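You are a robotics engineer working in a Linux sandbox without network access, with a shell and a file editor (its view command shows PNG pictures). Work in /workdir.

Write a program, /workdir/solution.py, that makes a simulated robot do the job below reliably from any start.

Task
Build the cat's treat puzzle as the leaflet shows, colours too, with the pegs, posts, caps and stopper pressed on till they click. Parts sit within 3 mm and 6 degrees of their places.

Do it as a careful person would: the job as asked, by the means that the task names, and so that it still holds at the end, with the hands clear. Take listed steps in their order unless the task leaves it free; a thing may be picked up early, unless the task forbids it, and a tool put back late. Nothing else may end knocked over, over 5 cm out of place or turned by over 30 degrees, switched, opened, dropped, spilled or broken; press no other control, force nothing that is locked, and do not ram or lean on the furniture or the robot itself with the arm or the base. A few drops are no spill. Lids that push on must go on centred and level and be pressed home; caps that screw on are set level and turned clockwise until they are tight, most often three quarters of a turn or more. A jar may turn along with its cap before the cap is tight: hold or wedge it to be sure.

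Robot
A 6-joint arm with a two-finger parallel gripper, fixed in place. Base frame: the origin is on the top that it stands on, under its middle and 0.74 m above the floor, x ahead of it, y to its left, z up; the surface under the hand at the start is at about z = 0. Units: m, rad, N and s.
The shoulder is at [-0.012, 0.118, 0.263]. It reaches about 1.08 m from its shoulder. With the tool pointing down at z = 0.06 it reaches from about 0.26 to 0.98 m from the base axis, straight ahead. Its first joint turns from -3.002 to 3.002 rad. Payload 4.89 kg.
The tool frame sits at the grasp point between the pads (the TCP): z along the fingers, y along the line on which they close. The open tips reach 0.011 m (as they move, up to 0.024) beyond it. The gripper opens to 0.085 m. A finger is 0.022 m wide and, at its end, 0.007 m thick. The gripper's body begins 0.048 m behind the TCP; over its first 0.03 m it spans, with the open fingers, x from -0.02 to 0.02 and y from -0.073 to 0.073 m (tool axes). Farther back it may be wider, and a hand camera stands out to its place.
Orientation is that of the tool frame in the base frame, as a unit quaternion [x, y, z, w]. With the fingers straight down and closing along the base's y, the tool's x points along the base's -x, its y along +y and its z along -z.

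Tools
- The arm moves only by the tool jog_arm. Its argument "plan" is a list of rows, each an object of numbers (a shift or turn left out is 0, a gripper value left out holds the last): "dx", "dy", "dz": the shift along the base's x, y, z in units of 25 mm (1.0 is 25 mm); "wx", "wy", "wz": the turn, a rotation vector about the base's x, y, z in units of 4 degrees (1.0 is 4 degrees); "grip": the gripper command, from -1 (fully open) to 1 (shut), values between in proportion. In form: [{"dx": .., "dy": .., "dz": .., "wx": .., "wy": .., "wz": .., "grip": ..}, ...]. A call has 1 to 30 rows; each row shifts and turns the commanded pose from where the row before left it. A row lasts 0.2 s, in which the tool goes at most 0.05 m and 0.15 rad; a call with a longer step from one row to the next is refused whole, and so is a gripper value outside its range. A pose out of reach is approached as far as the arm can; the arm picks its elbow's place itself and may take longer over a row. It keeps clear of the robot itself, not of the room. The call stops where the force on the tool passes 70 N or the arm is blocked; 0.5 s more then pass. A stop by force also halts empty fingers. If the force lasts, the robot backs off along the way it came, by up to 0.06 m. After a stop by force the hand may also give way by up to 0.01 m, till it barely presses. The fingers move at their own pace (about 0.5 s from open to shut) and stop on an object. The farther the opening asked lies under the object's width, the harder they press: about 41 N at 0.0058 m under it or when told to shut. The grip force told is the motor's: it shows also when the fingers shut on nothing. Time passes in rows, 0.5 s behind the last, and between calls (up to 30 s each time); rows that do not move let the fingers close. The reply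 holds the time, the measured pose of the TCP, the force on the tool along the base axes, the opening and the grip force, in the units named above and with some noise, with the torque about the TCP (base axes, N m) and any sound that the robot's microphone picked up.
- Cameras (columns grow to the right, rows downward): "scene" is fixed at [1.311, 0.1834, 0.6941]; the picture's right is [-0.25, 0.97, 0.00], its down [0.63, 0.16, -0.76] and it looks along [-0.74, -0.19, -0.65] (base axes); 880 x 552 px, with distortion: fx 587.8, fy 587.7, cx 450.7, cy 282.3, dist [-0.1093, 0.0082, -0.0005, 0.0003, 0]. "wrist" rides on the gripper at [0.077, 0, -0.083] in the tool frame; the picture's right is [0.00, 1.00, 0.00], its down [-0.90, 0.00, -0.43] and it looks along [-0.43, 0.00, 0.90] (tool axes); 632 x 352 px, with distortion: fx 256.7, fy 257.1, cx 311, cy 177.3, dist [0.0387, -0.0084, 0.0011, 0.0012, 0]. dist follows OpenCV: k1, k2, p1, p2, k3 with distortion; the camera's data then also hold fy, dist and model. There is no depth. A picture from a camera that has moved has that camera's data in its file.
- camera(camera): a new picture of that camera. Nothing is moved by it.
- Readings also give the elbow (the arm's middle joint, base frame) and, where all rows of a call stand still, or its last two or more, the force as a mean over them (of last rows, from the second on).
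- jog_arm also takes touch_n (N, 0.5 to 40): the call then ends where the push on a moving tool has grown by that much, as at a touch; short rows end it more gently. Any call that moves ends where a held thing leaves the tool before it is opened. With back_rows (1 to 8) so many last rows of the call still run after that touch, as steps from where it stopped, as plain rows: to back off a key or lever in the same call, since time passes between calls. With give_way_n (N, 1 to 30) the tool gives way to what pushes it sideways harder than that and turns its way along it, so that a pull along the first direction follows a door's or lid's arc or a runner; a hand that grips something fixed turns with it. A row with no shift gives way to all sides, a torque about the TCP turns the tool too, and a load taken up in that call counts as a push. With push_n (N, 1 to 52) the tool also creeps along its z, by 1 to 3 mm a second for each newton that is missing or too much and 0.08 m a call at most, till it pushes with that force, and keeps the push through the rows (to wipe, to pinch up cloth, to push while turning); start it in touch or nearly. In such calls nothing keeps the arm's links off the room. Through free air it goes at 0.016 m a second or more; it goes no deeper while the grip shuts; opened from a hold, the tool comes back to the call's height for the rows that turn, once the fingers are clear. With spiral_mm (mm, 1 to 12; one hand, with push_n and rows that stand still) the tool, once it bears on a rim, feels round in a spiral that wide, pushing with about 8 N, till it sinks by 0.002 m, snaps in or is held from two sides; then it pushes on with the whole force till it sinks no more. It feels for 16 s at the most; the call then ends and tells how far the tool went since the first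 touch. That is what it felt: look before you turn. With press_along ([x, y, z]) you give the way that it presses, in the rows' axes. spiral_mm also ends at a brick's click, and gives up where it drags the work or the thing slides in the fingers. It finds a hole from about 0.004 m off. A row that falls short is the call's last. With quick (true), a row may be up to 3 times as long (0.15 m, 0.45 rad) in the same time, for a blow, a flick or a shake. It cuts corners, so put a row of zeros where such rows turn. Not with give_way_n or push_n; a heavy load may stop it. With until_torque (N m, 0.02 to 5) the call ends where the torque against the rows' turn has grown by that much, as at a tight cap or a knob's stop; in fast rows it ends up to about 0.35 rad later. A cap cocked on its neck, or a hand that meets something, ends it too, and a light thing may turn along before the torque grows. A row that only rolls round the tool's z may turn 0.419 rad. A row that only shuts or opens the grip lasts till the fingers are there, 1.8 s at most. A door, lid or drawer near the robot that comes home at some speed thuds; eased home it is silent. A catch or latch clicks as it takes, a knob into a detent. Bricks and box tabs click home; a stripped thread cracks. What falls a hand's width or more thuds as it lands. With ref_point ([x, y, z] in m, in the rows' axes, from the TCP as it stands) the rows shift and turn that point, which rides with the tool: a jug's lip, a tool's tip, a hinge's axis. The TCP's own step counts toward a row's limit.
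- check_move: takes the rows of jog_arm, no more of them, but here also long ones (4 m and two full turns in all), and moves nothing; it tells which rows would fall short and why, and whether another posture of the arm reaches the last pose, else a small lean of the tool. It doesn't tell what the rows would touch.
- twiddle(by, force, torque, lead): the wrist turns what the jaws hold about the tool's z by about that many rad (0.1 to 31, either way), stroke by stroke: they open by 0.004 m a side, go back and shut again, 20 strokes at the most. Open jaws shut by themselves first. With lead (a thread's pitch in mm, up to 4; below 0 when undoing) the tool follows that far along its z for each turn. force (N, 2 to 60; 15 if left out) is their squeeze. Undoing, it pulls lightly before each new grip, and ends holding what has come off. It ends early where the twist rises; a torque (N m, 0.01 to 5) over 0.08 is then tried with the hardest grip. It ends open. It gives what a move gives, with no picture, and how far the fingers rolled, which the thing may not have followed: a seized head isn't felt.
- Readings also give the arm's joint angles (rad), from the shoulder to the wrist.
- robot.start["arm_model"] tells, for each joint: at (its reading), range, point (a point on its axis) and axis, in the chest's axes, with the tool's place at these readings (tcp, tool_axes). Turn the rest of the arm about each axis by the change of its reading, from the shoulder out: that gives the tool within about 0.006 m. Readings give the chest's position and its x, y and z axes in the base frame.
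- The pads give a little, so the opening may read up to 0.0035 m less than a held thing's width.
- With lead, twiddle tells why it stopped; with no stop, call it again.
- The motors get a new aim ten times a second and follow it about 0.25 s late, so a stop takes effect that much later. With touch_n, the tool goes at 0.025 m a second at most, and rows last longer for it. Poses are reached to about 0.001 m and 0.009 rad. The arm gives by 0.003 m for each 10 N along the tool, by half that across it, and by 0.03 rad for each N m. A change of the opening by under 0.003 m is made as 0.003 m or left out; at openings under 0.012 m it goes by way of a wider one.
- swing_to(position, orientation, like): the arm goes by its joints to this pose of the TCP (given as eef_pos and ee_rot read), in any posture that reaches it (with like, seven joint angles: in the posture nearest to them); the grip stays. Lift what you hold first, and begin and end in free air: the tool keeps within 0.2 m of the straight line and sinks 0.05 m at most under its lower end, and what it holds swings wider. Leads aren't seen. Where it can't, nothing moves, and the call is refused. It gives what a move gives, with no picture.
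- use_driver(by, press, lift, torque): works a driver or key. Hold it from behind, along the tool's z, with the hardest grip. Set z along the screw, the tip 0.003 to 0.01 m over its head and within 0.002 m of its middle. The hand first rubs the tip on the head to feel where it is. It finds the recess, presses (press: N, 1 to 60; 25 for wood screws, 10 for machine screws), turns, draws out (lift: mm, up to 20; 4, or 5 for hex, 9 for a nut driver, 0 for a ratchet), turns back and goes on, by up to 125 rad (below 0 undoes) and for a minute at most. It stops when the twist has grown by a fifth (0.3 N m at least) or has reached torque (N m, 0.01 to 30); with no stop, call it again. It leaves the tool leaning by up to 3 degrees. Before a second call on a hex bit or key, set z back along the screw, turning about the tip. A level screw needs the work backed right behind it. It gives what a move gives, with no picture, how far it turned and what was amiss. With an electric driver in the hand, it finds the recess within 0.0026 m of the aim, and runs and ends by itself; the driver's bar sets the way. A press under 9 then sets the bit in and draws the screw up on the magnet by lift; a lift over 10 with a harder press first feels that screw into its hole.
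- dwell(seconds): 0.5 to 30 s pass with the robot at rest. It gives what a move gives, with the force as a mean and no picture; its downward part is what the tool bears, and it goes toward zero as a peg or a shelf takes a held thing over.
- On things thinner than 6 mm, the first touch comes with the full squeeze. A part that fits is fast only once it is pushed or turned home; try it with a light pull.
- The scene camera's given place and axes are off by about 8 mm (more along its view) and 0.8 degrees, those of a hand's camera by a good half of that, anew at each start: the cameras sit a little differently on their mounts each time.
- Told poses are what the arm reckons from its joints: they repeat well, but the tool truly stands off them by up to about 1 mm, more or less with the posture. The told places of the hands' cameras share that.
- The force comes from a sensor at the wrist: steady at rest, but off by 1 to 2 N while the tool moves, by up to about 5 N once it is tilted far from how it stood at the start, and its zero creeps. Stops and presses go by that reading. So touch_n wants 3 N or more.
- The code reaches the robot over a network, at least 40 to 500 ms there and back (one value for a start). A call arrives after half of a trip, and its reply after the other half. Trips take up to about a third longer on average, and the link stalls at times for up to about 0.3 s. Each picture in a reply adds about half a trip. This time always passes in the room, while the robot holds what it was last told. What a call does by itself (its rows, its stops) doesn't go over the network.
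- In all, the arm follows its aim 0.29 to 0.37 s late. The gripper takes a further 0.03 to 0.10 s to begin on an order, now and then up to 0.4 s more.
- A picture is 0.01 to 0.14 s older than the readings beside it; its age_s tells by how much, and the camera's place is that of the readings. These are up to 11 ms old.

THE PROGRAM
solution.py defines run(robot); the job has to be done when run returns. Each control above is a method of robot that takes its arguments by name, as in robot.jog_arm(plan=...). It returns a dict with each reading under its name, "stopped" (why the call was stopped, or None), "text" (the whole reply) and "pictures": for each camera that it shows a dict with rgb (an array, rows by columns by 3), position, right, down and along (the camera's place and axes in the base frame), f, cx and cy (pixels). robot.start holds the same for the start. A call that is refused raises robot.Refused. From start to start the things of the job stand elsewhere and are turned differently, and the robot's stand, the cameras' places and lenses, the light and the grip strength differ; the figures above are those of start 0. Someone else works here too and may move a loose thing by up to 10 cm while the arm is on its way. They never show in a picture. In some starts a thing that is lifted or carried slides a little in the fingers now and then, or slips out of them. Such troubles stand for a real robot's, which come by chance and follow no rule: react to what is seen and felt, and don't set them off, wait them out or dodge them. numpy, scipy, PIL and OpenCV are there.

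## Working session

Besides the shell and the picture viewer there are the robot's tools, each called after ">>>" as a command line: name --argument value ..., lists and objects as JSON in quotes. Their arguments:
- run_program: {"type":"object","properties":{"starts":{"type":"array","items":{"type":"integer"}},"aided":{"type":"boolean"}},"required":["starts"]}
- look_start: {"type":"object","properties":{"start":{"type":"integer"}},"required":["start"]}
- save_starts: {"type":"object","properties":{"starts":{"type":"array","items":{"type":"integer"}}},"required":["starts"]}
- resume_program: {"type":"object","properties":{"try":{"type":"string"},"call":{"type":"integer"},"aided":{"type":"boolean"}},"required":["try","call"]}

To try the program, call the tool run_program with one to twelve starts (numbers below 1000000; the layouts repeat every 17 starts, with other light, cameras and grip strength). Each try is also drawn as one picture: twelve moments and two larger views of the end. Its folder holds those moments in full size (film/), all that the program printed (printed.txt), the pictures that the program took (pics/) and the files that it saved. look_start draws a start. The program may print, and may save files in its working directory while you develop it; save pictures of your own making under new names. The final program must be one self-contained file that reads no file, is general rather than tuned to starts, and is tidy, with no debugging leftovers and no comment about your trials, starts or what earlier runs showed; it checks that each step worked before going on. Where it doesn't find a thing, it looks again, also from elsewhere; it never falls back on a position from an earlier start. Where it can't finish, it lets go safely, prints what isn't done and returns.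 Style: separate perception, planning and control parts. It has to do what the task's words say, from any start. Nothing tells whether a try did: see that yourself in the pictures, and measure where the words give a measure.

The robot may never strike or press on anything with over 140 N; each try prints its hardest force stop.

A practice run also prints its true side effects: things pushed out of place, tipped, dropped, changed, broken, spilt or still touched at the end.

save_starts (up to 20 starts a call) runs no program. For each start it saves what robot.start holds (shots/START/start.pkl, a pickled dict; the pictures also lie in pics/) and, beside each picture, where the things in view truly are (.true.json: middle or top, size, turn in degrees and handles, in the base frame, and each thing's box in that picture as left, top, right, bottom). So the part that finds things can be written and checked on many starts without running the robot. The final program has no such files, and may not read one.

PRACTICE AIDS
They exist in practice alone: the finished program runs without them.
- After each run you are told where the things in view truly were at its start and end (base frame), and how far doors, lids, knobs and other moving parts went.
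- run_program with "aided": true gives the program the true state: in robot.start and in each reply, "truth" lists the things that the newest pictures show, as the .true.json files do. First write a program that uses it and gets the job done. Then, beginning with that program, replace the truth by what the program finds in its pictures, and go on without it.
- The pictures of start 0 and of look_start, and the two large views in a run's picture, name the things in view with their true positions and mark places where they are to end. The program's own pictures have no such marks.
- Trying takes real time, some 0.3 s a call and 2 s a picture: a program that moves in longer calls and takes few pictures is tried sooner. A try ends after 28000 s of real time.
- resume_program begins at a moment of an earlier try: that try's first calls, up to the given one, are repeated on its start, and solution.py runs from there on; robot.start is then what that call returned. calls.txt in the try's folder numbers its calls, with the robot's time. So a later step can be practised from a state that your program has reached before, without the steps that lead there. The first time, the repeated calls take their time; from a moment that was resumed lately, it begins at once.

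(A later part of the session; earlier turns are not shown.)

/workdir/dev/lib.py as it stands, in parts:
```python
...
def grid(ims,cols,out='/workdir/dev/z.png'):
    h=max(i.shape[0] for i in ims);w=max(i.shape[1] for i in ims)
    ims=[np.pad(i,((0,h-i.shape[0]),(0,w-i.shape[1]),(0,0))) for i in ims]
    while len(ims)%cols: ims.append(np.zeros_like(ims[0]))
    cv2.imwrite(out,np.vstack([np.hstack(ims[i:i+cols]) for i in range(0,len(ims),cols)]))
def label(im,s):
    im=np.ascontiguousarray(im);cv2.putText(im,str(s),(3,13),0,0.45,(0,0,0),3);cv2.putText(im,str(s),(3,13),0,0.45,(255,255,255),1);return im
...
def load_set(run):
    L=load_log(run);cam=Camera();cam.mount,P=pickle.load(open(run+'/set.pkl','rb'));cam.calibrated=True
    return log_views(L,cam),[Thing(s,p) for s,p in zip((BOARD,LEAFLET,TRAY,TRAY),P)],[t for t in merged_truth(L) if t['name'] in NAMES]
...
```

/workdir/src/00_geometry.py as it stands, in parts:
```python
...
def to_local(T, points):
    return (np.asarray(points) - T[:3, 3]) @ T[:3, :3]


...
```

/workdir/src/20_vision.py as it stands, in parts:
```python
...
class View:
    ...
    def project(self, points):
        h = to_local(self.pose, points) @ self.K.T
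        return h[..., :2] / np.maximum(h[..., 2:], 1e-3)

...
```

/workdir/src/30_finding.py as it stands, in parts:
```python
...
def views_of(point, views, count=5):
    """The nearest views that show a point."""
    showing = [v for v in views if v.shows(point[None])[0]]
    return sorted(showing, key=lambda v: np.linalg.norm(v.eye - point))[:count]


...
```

```bash
cd /workdir && cat dev/lib.py dev/hook.py dev/build.sh dev/mkset.py dev/t_find.py dev/tr.py dev/mont.py dev/pr.sh
```

```text
import glob,pickle,json,sys,time,os
for _f in sorted(glob.glob('/workdir/src/*.py')): exec(compile(open(_f).read(),_f,'exec'))
np.set_printoptions(suppress=True,linewidth=160,precision=2)
def draw(view,things,k=1,others=()):
    im=cv2.resize(view.rgb[:,:,::-1],None,fx=k,fy=k,interpolation=cv2.INTER_CUBIC)
    for t in things:
        P,tg,w=t.shape.visible_edges(to_local(t.pose,view.eye));P,uv,n=projected(view,t.pose,P,tg)
        if not len(P): continue
        ok=view.unhidden(P,[o for o in others if o is not t])
        for q,ww in zip(uv[ok],w[ok]): cv2.circle(im,(int((q[0]+.5)*k),int((q[1]+.5)*k)),0 if k<2 else 1,(255,0,255) if ww==1 else (255,255,0),-1)
    return im
def grid(ims,cols,out='/workdir/dev/z.png'):
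    h=max(i.shape[0] for i in ims);w=max(i.shape[1] for i in ims)
    ims=[np.pad(i,((0,h-i.shape[0]),(0,w-i.shape[1]),(0,0))) for i in ims]
    while len(ims)%cols: ims.append(np.zeros_like(ims[0]))
    cv2.imwrite(out,np.vstack([np.hstack(ims[i:i+cols]) for i in range(0,len(ims),cols)]))
def label(im,s):
    im=np.ascontiguousarray(im);cv2.putText(im,str(s),(3,13),0,0.45,(0,0,0),3);cv2.putText(im,str(s),(3,13),0,0.45,(255,255,255),1);return im
def truth(s): return json.load(open(f'/workdir/shots/{s%17}/pics/000_scene.true.json'))['things']
def load_log(path):
    if os.path.isdir(path): path+='/log.pkl'
    out=[]
    with open(path,'rb') as f:
        while True:
            try: out.append(pickle.load(f))
            except Exception: return out
def decoded(reply):
    return {**reply,'pictures':{c:{**p,'rgb':cv2.imdecode(p['rgb'],1)} for c,p in reply['pictures'].items()}}
class EndOfLog(BaseException): pass
class Replay:
    class Refused(Exception): pass
    def __init__(s,path,until=None): s.log=load_log(path)[:until]; s.start=decoded(s.log[0][2]); s.count=0
    def __getattr__(s,name):
        def call(**a):
            s.count+=1
            if s.count>=len(s.log) or s.log[s.count][0]!=name: raise EndOfLog(f'{s.count} {name}')
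            r=s.log[s.count][2]
            if isinstance(r,str): raise s.Refused(r)
            return decoded(r)
        return call
def rundir(n): return glob.glob(f'/workdir/runs/{int(n):03d}_*')[0]
NAMES={'treat cup':CUP,'red cup cover':COVERS['red'],'yellow cup cover':COVERS['yellow'],'blue cup cover':COVERS['blue'],'wavy fence':FENCE,'treat tube':TUBE,'tall peg':PEGS['orange'],'short peg':PEGS['teal'],'forked post':POST,'tube stopper':STOPPER,'post cap':CAP}
def log_views(L,cam,which='wrist'):
    out=[];r0=L[0][2]
    for i,(n,a,r) in enumerate(L):
        if isinstance(r,str): continue
        if 'eef_pos' in r: r0=r
        if n=='camera' and which in r['pictures']:
            T=pose(r0['eef_pos'],Rotation.from_quat(r0['ee_rot']).as_matrix())
            v=View(decoded(r)['pictures'][which],cam,*((T,round(r0['width'],4)) if which=='wrist' else ()));v.call=i;v.truth=r.get('truth');out.append(v)
    return out
def merged_truth(L):
    out=[]
    for n,a,r in L:
        for t in (r.get('truth') or []) if isinstance(r,dict) else []:
            if not any(o['name']==t['name'] and np.linalg.norm(np.subtract(o['centre'],t['centre']))<.004 for o in out): out.append(t)
    return out
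def load_set(run):
    L=load_log(run);cam=Camera();cam.mount,P=pickle.load(open(run+'/set.pkl','rb'));cam.calibrated=True
    return log_views(L,cam),[Thing(s,p) for s,p in zip((BOARD,LEAFLET,TRAY,TRAY),P)],[t for t in merged_truth(L) if t['name'] in NAMES]
def crops(p,V,others=(),text='',n=4,size=200,dots=True):
    out=[]
    for v in views_of(p.centre,V,n):
        c=v.project(p.centre);h=max(p.shape.radius*1.4,.03)*v.K[0,0]/to_local(v.pose,p.centre)[2];k=size/2/h
        M=np.array([[k,0,size/2-k*c[0]],[0,k,size/2-k*c[1]]]);im=cv2.warpAffine(v.rgb[:,:,::-1].copy(),M,(size,size),flags=cv2.INTER_CUBIC)
        P,tg,w=p.shape.visible_edges(to_local(p.pose,v.eye));P,uv,_=projected(v,p.pose,P,tg);ok=v.unhidden(P,others)
        for q,ww in zip(uv[ok]@M[:,:2].T+M[:,2],w[ok]):
            if dots: cv2.circle(im,(int(round(q[0])),int(round(q[1]))),1,(255,0,255) if ww==1 else (255,255,0),-1)
        out.append(im)
    out+=[np.zeros((size,size,3),np.uint8)]*(n-len(out));out[0]=label(out[0],text);return out


import pickle, time, traceback
class Recorder:
    def __init__(self, robot):
        self.robot, self.Refused, self.start = robot, robot.Refused, robot.start
        self.file, self.count, self.waited, self.t0 = open("log.pkl", "wb"), 0, 0.0, time.time()
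        self.save("start", {}, robot.start)
    def save(self, name, args, reply):
        if isinstance(reply, dict):
            reply = dict(reply)
            reply["pictures"] = {c: {**p, "rgb": cv2.imencode(".png", p["rgb"], [cv2.IMWRITE_PNG_COMPRESSION, 1])[1]} for c, p in (reply.get("pictures") or {}).items()}
        pickle.dump((name, args, reply), self.file); self.file.flush()
    def __getattr__(self, name):
        def call(**args):
            t = time.time(); self.count += 1
            try:
                reply = getattr(self.robot, name)(**args)
            except self.robot.Refused as e:
                self.save(name, args, "refused " + str(e)); print("REFUSED", name, e); raise
            self.waited += time.time() - t
            self.save(name, args, reply)
            return reply
        return call
_run, _print = run, print
def run(robot):
    global print
    rec = Recorder(robot)
    print = lambda *a: _print(f"[{rec.count}]", *a, flush=True)
    np.set_printoptions(suppress=True, linewidth=160, precision=2)
    try:
        _run(rec)
    except Exception:
        _print(traceback.format_exc())
    _print(f"calls {rec.count} real {time.time()-rec.t0:.0f}s waited {rec.waited:.0f}s began {time.strftime('%H:%M:%S', time.gmtime(rec.t0))}")
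cd /workdir
cat src/*.py > solution.py
for h in "$@"; do cat dev/$h.py >> solution.py; done
python -c "import ast;ast.parse(open('/workdir/solution.py').read())" && wc -l solution.py
exec(open('/workdir/dev/lib.py').read())
for run in sys.argv[1:]:
    L=load_log(run);cam=Camera();V=log_views(L,cam);T=merged_truth(L);b=[t for t in T if 'puzzle' in t['name']][-1]
    B=flat_pose(*b['centre'][:2],0,b['yaw']*DEG)
    use=V[4:] if sum('puzzle' in t['name'] for t in T)>1 else V
    B=calibrate(cam,use,B);B=calibrate(cam,use,flat_pose(*B.pose[:2,3],0,yaw_of(B.pose)))
    leaf=find_slab(LEAFLET,V[:4],B.centre,.45,np.arange(0,360,4)*DEG,others=[B])[0];leaf=fit(LEAFLET,leaf.pose,V[:8],LEVEL)
    slabs=[B,leaf]
    for _ in range(2): slabs.append(find_slab(TRAY,V[:4],B.centre,.5,np.arange(0,180,4)*DEG,.009,3.,slabs)[0])
    slabs[2:]=[fit(TRAY,t.pose,V,LEVEL,[leaf]) for t in slabs[2:]]
    print(run,cam.mount[:3,3]*1e3,rotvec(cam.mount[:3,:3])/DEG,np.array([s.score for s in slabs]),[(to_local(B.pose,s.pose[:3,3])*1e3).round().tolist() for s in slabs[1:]],(B.pose[2,3]*1e3).round(1),rotvec(B.pose[:3,:3])[:2]/DEG)
    print('      per view',np.array([confirmation(BOARD,B.pose,[v],[leaf]) for v in V]))
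    pickle.dump((cam.mount,[s.pose for s in slabs]),open(run+'/set.pkl','wb'))
exec(open('/workdir/dev/lib.py').read())
def table_of(run):
    V,S,T=load_set(run);tb=Table();tb.board,tb.leaflet=S[:2]
    balance_white(V[0].camera,V,S[1])
    if run.endswith('012_start2'): V=V[4:]
    tb.trays=[find_slab(TRAY,views_of(t.centre,V,6),t.centre,.02,yaw_of(t.pose)+np.arange(-4,5,4)*DEG,count=3)[0] for t in S[2:]]
    return V,tb,T
def report(tb,T):
    out=[];used=set()
    for t in T:
        sh=NAMES[t['name']];c=[p for p in tb.loose if p.shape is sh]
        p=min(c,key=lambda p:np.linalg.norm(p.centre-t['centre'])) if c else None
        e=np.linalg.norm(p.centre-t['centre'])*1e3 if p else 999
        if e<15: used.add(id(p))
        out.append((e,f"{sh.name}:{e:.1f}mm/{abs(p.tilt/DEG-t['tilt']):.0f}d/{p.score:.2f}" if e<15 else f"MISS {sh.name} t{t['tilt']}"))
    print('   median err %.1f'%np.median([e for e,_ in out]),' '.join(s for e,s in sorted(out)[::-1][:4]),'| min score',min((round(p.score,2),p.shape.name) for p in tb.loose if id(p) in used))
    print('   other',' '.join(f"{p.shape.name}:{p.score:.2f},t{p.tilt/DEG:.0f},z{apply(p.pose,p.shape.skin)[:,2].min()*1e3:.0f}" for p in tb.loose if id(p) not in used),'missing',[s.name for s in KIT if tb.missing(s)>0])
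if __name__=='__main__':
  ims=[]
  for run in sys.argv[1:]:
    V,tb,T=table_of(run);t0=time.time()
    tiles=tiles_near([apply(s.pose,(x,y,0)) for s in [tb.board]+tb.trays for x in (-.07,.07) for y in (-.08,.08)],.15)
    tb.search(V,tiles);print(run,len(tiles),'%.1fs'%(time.time()-t0));report(tb,T)
    pickle.dump([(p.shape.name,p.pose) for p in tb.loose],open(run+'/found.pkl','wb'))
    for p in tb.loose:
        if p.score<.58 or (p.tilt>.1 and 'peg' not in p.shape.name): ims+=crops(p,V,tb.besides(p),f'{run[-7:]} {p.shape.name} {p.score:.2f} t{p.tilt/DEG:.0f}')
  if ims: grid(ims,8,'/workdir/dev/z%s.png'%os.environ.get('TAG',''))
import json,numpy as np,sys
for s in sys.argv[1:]:
    T={}
    for c in ('scene',):
        t=json.load(open(f'shots/{s}/pics/000_{c}.true.json'))['things']
    b=[x for x in t if 'board' in x['name']][0]
    a=np.radians(b['yaw']);R=np.array([[np.cos(a),np.sin(a)],[-np.sin(a),np.cos(a)]])
    print('==',s,b['centre'],b['yaw'],b['size'],len(t))
    o=[]
    for x in t:
        if x is b: continue
        p=R@(np.array(x['centre'][:2])-b['centre'][:2])
        if x['tilt']>1 or abs(x['foot_top_z'][0]-(0.006 if ('peg' in x['name'] or 'fence' in x['name']) else 0.018))>0.002:
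            o.append(f"{x['name']}({p[0]*1e3:.0f},{p[1]*1e3:.0f},{x['centre'][2]*1e3:.0f} t{x['tilt']})")
    print('  ',' '.join(o))
import sys,cv2,numpy as np
out,cols,sc=sys.argv[1],int(sys.argv[2]),float(sys.argv[3])
ims=[]
for f in sys.argv[4:]:
    im=cv2.resize(cv2.imread(f),None,fx=sc,fy=sc,interpolation=cv2.INTER_CUBIC if sc>1 else cv2.INTER_AREA)
    cv2.putText(im,f.split('/')[-1][:-4],(5,15),0,0.5,(0,0,255),1); ims.append(im)
h=max(i.shape[0] for i in ims);w=max(i.shape[1] for i in ims)
ims=[np.pad(i,((0,h-i.shape[0]),(0,w-i.shape[1]),(0,0))) for i in ims]
while len(ims)%cols: ims.append(np.zeros_like(ims[0]))
cv2.imwrite(out,np.vstack([np.hstack(ims[i:i+cols]) for i in range(0,len(ims),cols)]))
sed -E "s/\{'stopped': \"stopped in row ([0-9]+): the force on the tool changed.*/STOP \1/; s/'mean force': //" $1/printed.txt
```

View /workdir/dev/z2.png

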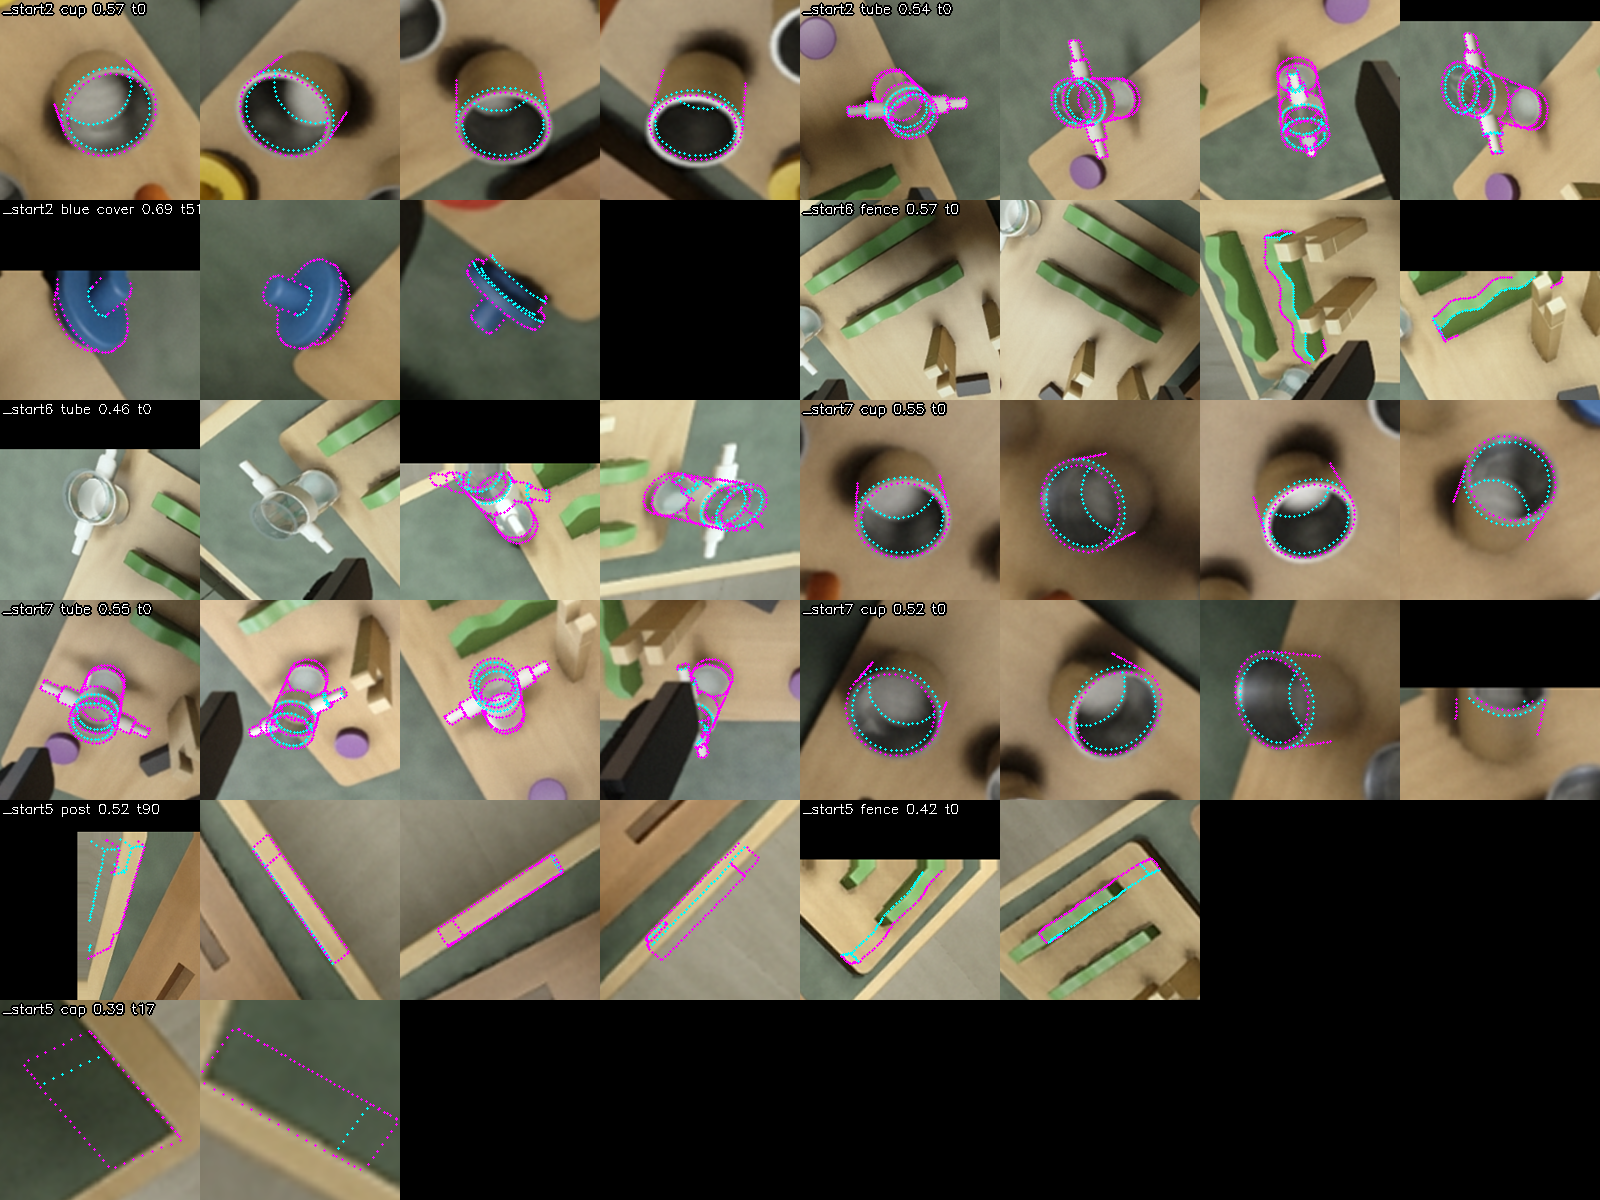

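View /workdir/start0/pics/000_scene.png

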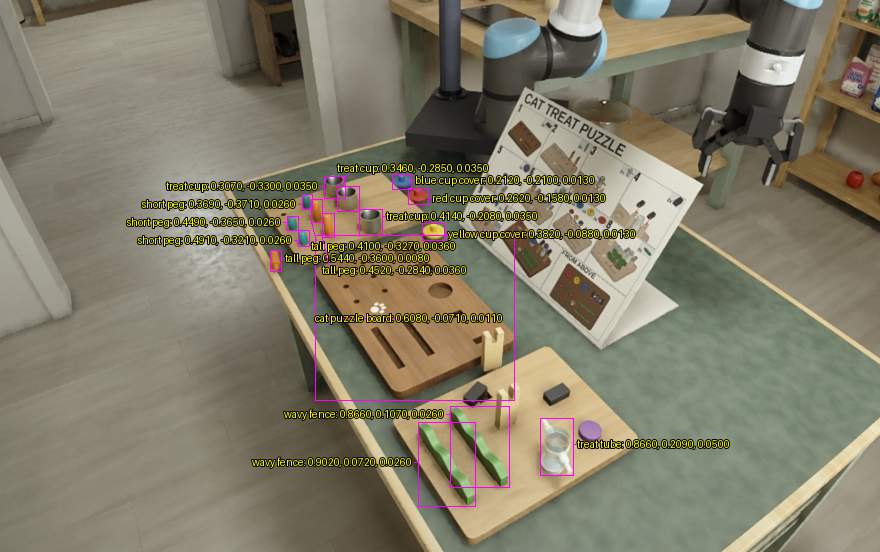

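View /workdir/dev/z1.png

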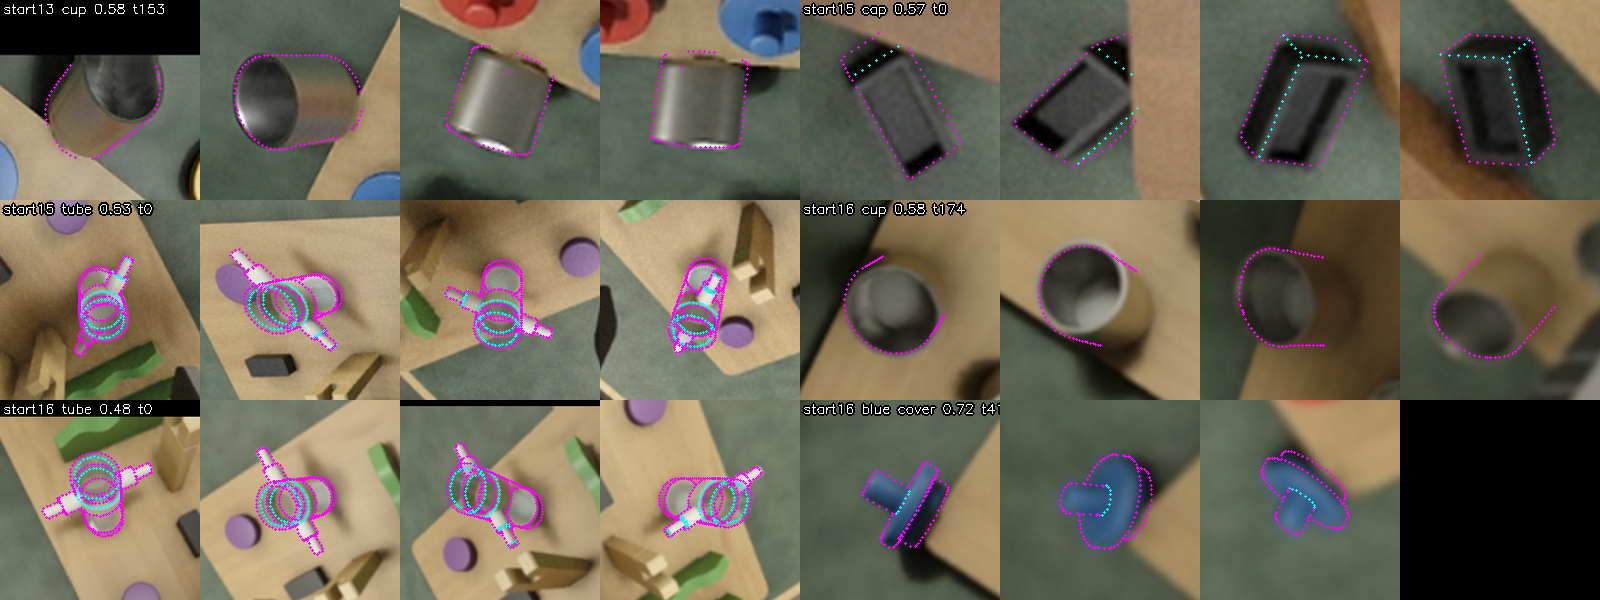

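```bash
cd /workdir && export OMP_NUM_THREADS=1 && python dev/tr.py $(seq 0 16); cat dev/explib.py | sed -n 1,51p
```

```text
== 0 [0.608, -0.071, 0.011] 45.0 [0.34, 0.22, 0.022] 16
   red cup cover(-306,183,13 t0) yellow cup cover(-172,148,13 t0) blue cup cover(-378,182,13 t0) tall peg(-250,-159,8 t93)
== 1 [0.375, -0.434, 0.011] 2.0 [0.34, 0.22, 0.022] 16
   tall peg(-364,-141,8 t93)
== 2 [0.492, -0.438, 0.011] 2.0 [0.34, 0.22, 0.022] 16
   blue cup cover(-383,130,21 t51) tall peg(-204,-152,8 t93) short peg(-336,-177,9 t90)
== 3 [0.492, -0.448, 0.011] 1.0 [0.34, 0.22, 0.022] 16
   red cup cover(-317,177,13 t0) tall peg(-212,-176,8 t93) tall peg(-309,-184,8 t93) short peg(-400,137,9 t90)
== 4 [0.583, -0.031, 0.011] 49.0 [0.34, 0.22, 0.022] 16
   treat cup(-396,149,17 t0) red cup cover(-319,176,13 t0) short peg(-427,-169,9 t90) short peg(-332,-170,9 t90)
== 5 [0.502, -0.423, 0.011] 86.0 [0.34, 0.22, 0.022] 16
   tall peg(-395,-164,8 t93) short peg(-211,-156,9 t90)
== 6 [0.49, -0.502, 0.011] -3.0 [0.34, 0.22, 0.022] 16
   short peg(-194,-105,9 t90)
== 7 [0.419, -0.466, 0.011] 1.0 [0.34, 0.22, 0.022] 16
   red cup cover(-304,176,13 t0) tall peg(-181,-155,8 t93) short peg(-226,-162,9 t90) short peg(-318,-165,9 t90)
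== 8 [0.435, -0.477, 0.011] 0.0 [0.34, 0.22, 0.022] 16
   red cup cover(-304,188,13 t0) tall peg(-213,-159,8 t93) short peg(-279,-156,9 t90)
== 9 [0.482, -0.387, 0.011] 0.0 [0.34, 0.22, 0.022] 16
   red cup cover(-318,158,13 t0) tall peg(-242,-192,8 t93) short peg(-349,-191,9 t90)
== 10 [0.671, -0.013, 0.011] 44.0 [0.34, 0.22, 0.022] 16
   treat cup(-302,-169,21 t90) blue cup cover(-399,186,13 t0) tall peg(-378,-156,8 t93) short peg(-197,-160,9 t90)
== 11 [0.483, -0.488, 0.011] 0.0 [0.34, 0.22, 0.022] 16
   short peg(-319,-144,9 t90) short peg(-398,-138,9 t90)
== 12 [0.46, -0.429, 0.011] 88.0 [0.34, 0.22, 0.022] 16
   red cup cover(-332,143,13 t0) blue cup cover(-409,129,20 t45) tall peg(-306,-180,8 t93) short peg(-232,-172,9 t90) short peg(-190,-180,9 t90)
== 13 [0.479, -0.499, 0.011] -3.0 [0.34, 0.22, 0.022] 16
   treat cup(-358,166,25 t32) yellow cup cover(-274,186,13 t0)
== 14 [0.608, -0.071, 0.011] 45.0 [0.34, 0.22, 0.022] 16
   short peg(-180,-141,9 t90) short peg(-187,-95,9 t90) short peg(-239,-160,9 t90)
== 15 [0.608, -0.071, 0.011] 45.0 [0.34, 0.22, 0.022] 16
   short peg(-236,-158,9 t90) tall peg(-191,-75,8 t93)
== 16 [0.476, -0.485, 0.011] -172.0 [0.34, 0.22, 0.022] 16
   yellow cup cover(232,-224,13 t0) blue cup cover(371,-221,20 t42) tall peg(333,97,8 t93) short peg(283,126,9 t90)
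import numpy as np, pickle, time
from scipy.spatial.transform import Rotation as Rot
def down(yaw, tilt=0):
    return Rot.from_euler('z',yaw,degrees=True)*Rot.from_euler('y',tilt,degrees=True)*Rot.from_quat([0,1,0,0])
class Ex:
    def __init__(s,robot,B,yaw):
        s.robot=robot;s.r=robot.start;s.log=[];s.B=np.r_[B,0];s.yaw=yaw
        if 'eef_pos' not in s.r: s.r=robot.dwell(seconds=0.5)
    def at(s,x,y,z): return s.B+Rot.from_euler('z',s.yaw,degrees=True).apply([x,y,z])
    def show(s,tag):
        r=s.r; ex={k:v for k,v in r.items() if k not in ('text','clock','eef_pos','ee_rot','ft_force','ft_torque','width','finger_force','joint angles','elbow','chest position','chest axes','truth','pictures',"joints allow a turn about the tool's z of") and v is not None}
        print(tag,r['clock'],r['eef_pos'],r['ft_force'],r['width'],r['finger_force'],ex)
    def move(s,p,R=None,step=0.048,still=0,v=False,**k):
        r=s.r; d=np.array(p)-r['eef_pos']; w=np.zeros(3) if R is None else (R*Rot.from_quat(r['ee_rot']).inv()).as_rotvec()
        n=int(max(1,np.ceil(np.linalg.norm(d)/step),np.ceil(np.linalg.norm(w)/0.145)))
        row=dict(zip(['dx','dy','dz','wx','wy','wz'],map(float,list(d/n/0.025)+list(np.degrees(w)/n/4))))
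        s.r=s.robot.jog_arm(plan=[row]*n+[{'dx':0}]*still,**k)
        if v or s.r['stopped'] or np.linalg.norm(np.array(p)-s.r['eef_pos'])>0.004: s.show('move %s'%np.round(p,4))
        return s.r
    def grip(s,w):
        s.r=s.robot.jog_arm(plan=[{'grip':float(1-2*w/0.085)}]);s.show('grip %g'%w)
    def pic(s,c='wrist',tag=''):
        r=s.robot.camera(camera=c); s.log.append(dict(tag=tag,cam=c,pic=r['pictures'][c],r={k:v for k,v in s.r.items() if k!='pictures'}))
    def look(s,x,y,z,yaw,tilt,dist,tag=''):
        R=down(s.yaw+yaw,tilt); cam=s.at(x,y,z)-dist*R.apply([-0.43,0,0.903])
        s.move(cam-R.apply([0.077,0,-0.083]),R,still=1); s.pic(tag=tag)
    def save(s): pickle.dump(s.log,open('log.pkl','wb'))
def tip(w): return (24-57.15+np.sqrt(57.15**2-(w*500-6)**2))*1e-3
def pick(e,xy,ztip,yaw,w,opening,safe=0.2):
    p=np.r_[xy,safe]; e.move(np.r_[e.r['eef_pos'][:2],max(safe,e.r['eef_pos'][2])]); e.move(p,down(yaw)); e.grip(opening)
    z=ztip+tip(w); e.move(np.r_[xy,z+0.03],down(yaw),still=1); e.move(np.r_[xy,z],down(yaw),step=0.01,touch_n=6,v=True); e.grip(0)
    e.move(np.r_[xy,z+0.02],step=0.005,v=True); e.move(p,still=1,v=True); e.pic(tag='held')
def display(e,tag):
    sc=e.robot.start['pictures']['scene'] if 'scene' in e.robot.start['pictures'] else e.robot.camera(camera='scene')['pictures']['scene']
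    p0=np.array(e.r['eef_pos']);R0=Rot.from_quat(e.r['ee_rot'])
    R=Rot.from_matrix(np.c_[sc['right'],np.cross(sc['down'],sc['right']),sc['down']])
    c=sc['position']+0.22*sc['along']-0.03*sc['down']
    e.move([0.65,-0.1,0.4],down(0))
    e.move(c,R,still=1); e.pic('scene',tag)
    R=R*Rot.from_euler('z',-90,degrees=True)
    e.move(c,R,still=1); e.pic('scene',tag)
    e.move(c,Rot.from_rotvec(sc['right']*-0.7)*R,still=1); e.pic('scene',tag)
    e.move([0.65,-0.1,0.4],down(0)); e.move(p0,R0)
def place(e,xy,ztip,yaw,w,opening,push=30,safe=0.2,above=0.02):
    z=ztip+tip(w); e.move(np.r_[xy,safe],down(yaw)); e.move(np.r_[xy,z+above],down(yaw),still=1); e.move(np.r_[xy,z+above],down(yaw),still=1,v=True); e.pic(tag='above')
    print('goal z',round(z,4))
    e.move(np.r_[xy,z-0.004],step=0.002,touch_n=4,v=True)
    if push:
      for f in (10,20,push):
        e.r=e.robot.jog_arm(plan=[{'dx':0}]*8,push_n=f); e.show('push %d'%f)
    e.grip(opening); e.move(np.r_[xy,safe],still=1,v=True); e.pic(tag='after')
```

```bash
cd /workdir && export OMP_NUM_THREADS=1 && cat > dev/a.py <<'E'
exec(open('/workdir/dev/lib.py').read())
ims=[]
for run in ['runs/012_start%d'%s for s in (1,2,4,6,7,9,13,15,16)]+['runs/009_start5']:
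    V,S,T=load_set(run)
    for t in T:
        if 'peg' in t['name'] and t['tilt']>10:
            c=np.array(t['centre']);vs=views_of(c,V,2)
            for v in vs[:2]:
                uv=v.project(c);h=.075*v.K[0,0]/to_local(v.pose,c)[2];k=100/h
                M=np.array([[k,0,100-k*uv[0]],[0,k,100-k*uv[1]]]);ims.append(label(cv2.warpAffine(v.rgb[:,:,::-1].copy(),M,(200,200),flags=cv2.INTER_CUBIC),run[-7:]+' t%d'%t['tilt']))
print(len(ims));grid(ims,8)
E
python dev/a.py
```

```text
34
```

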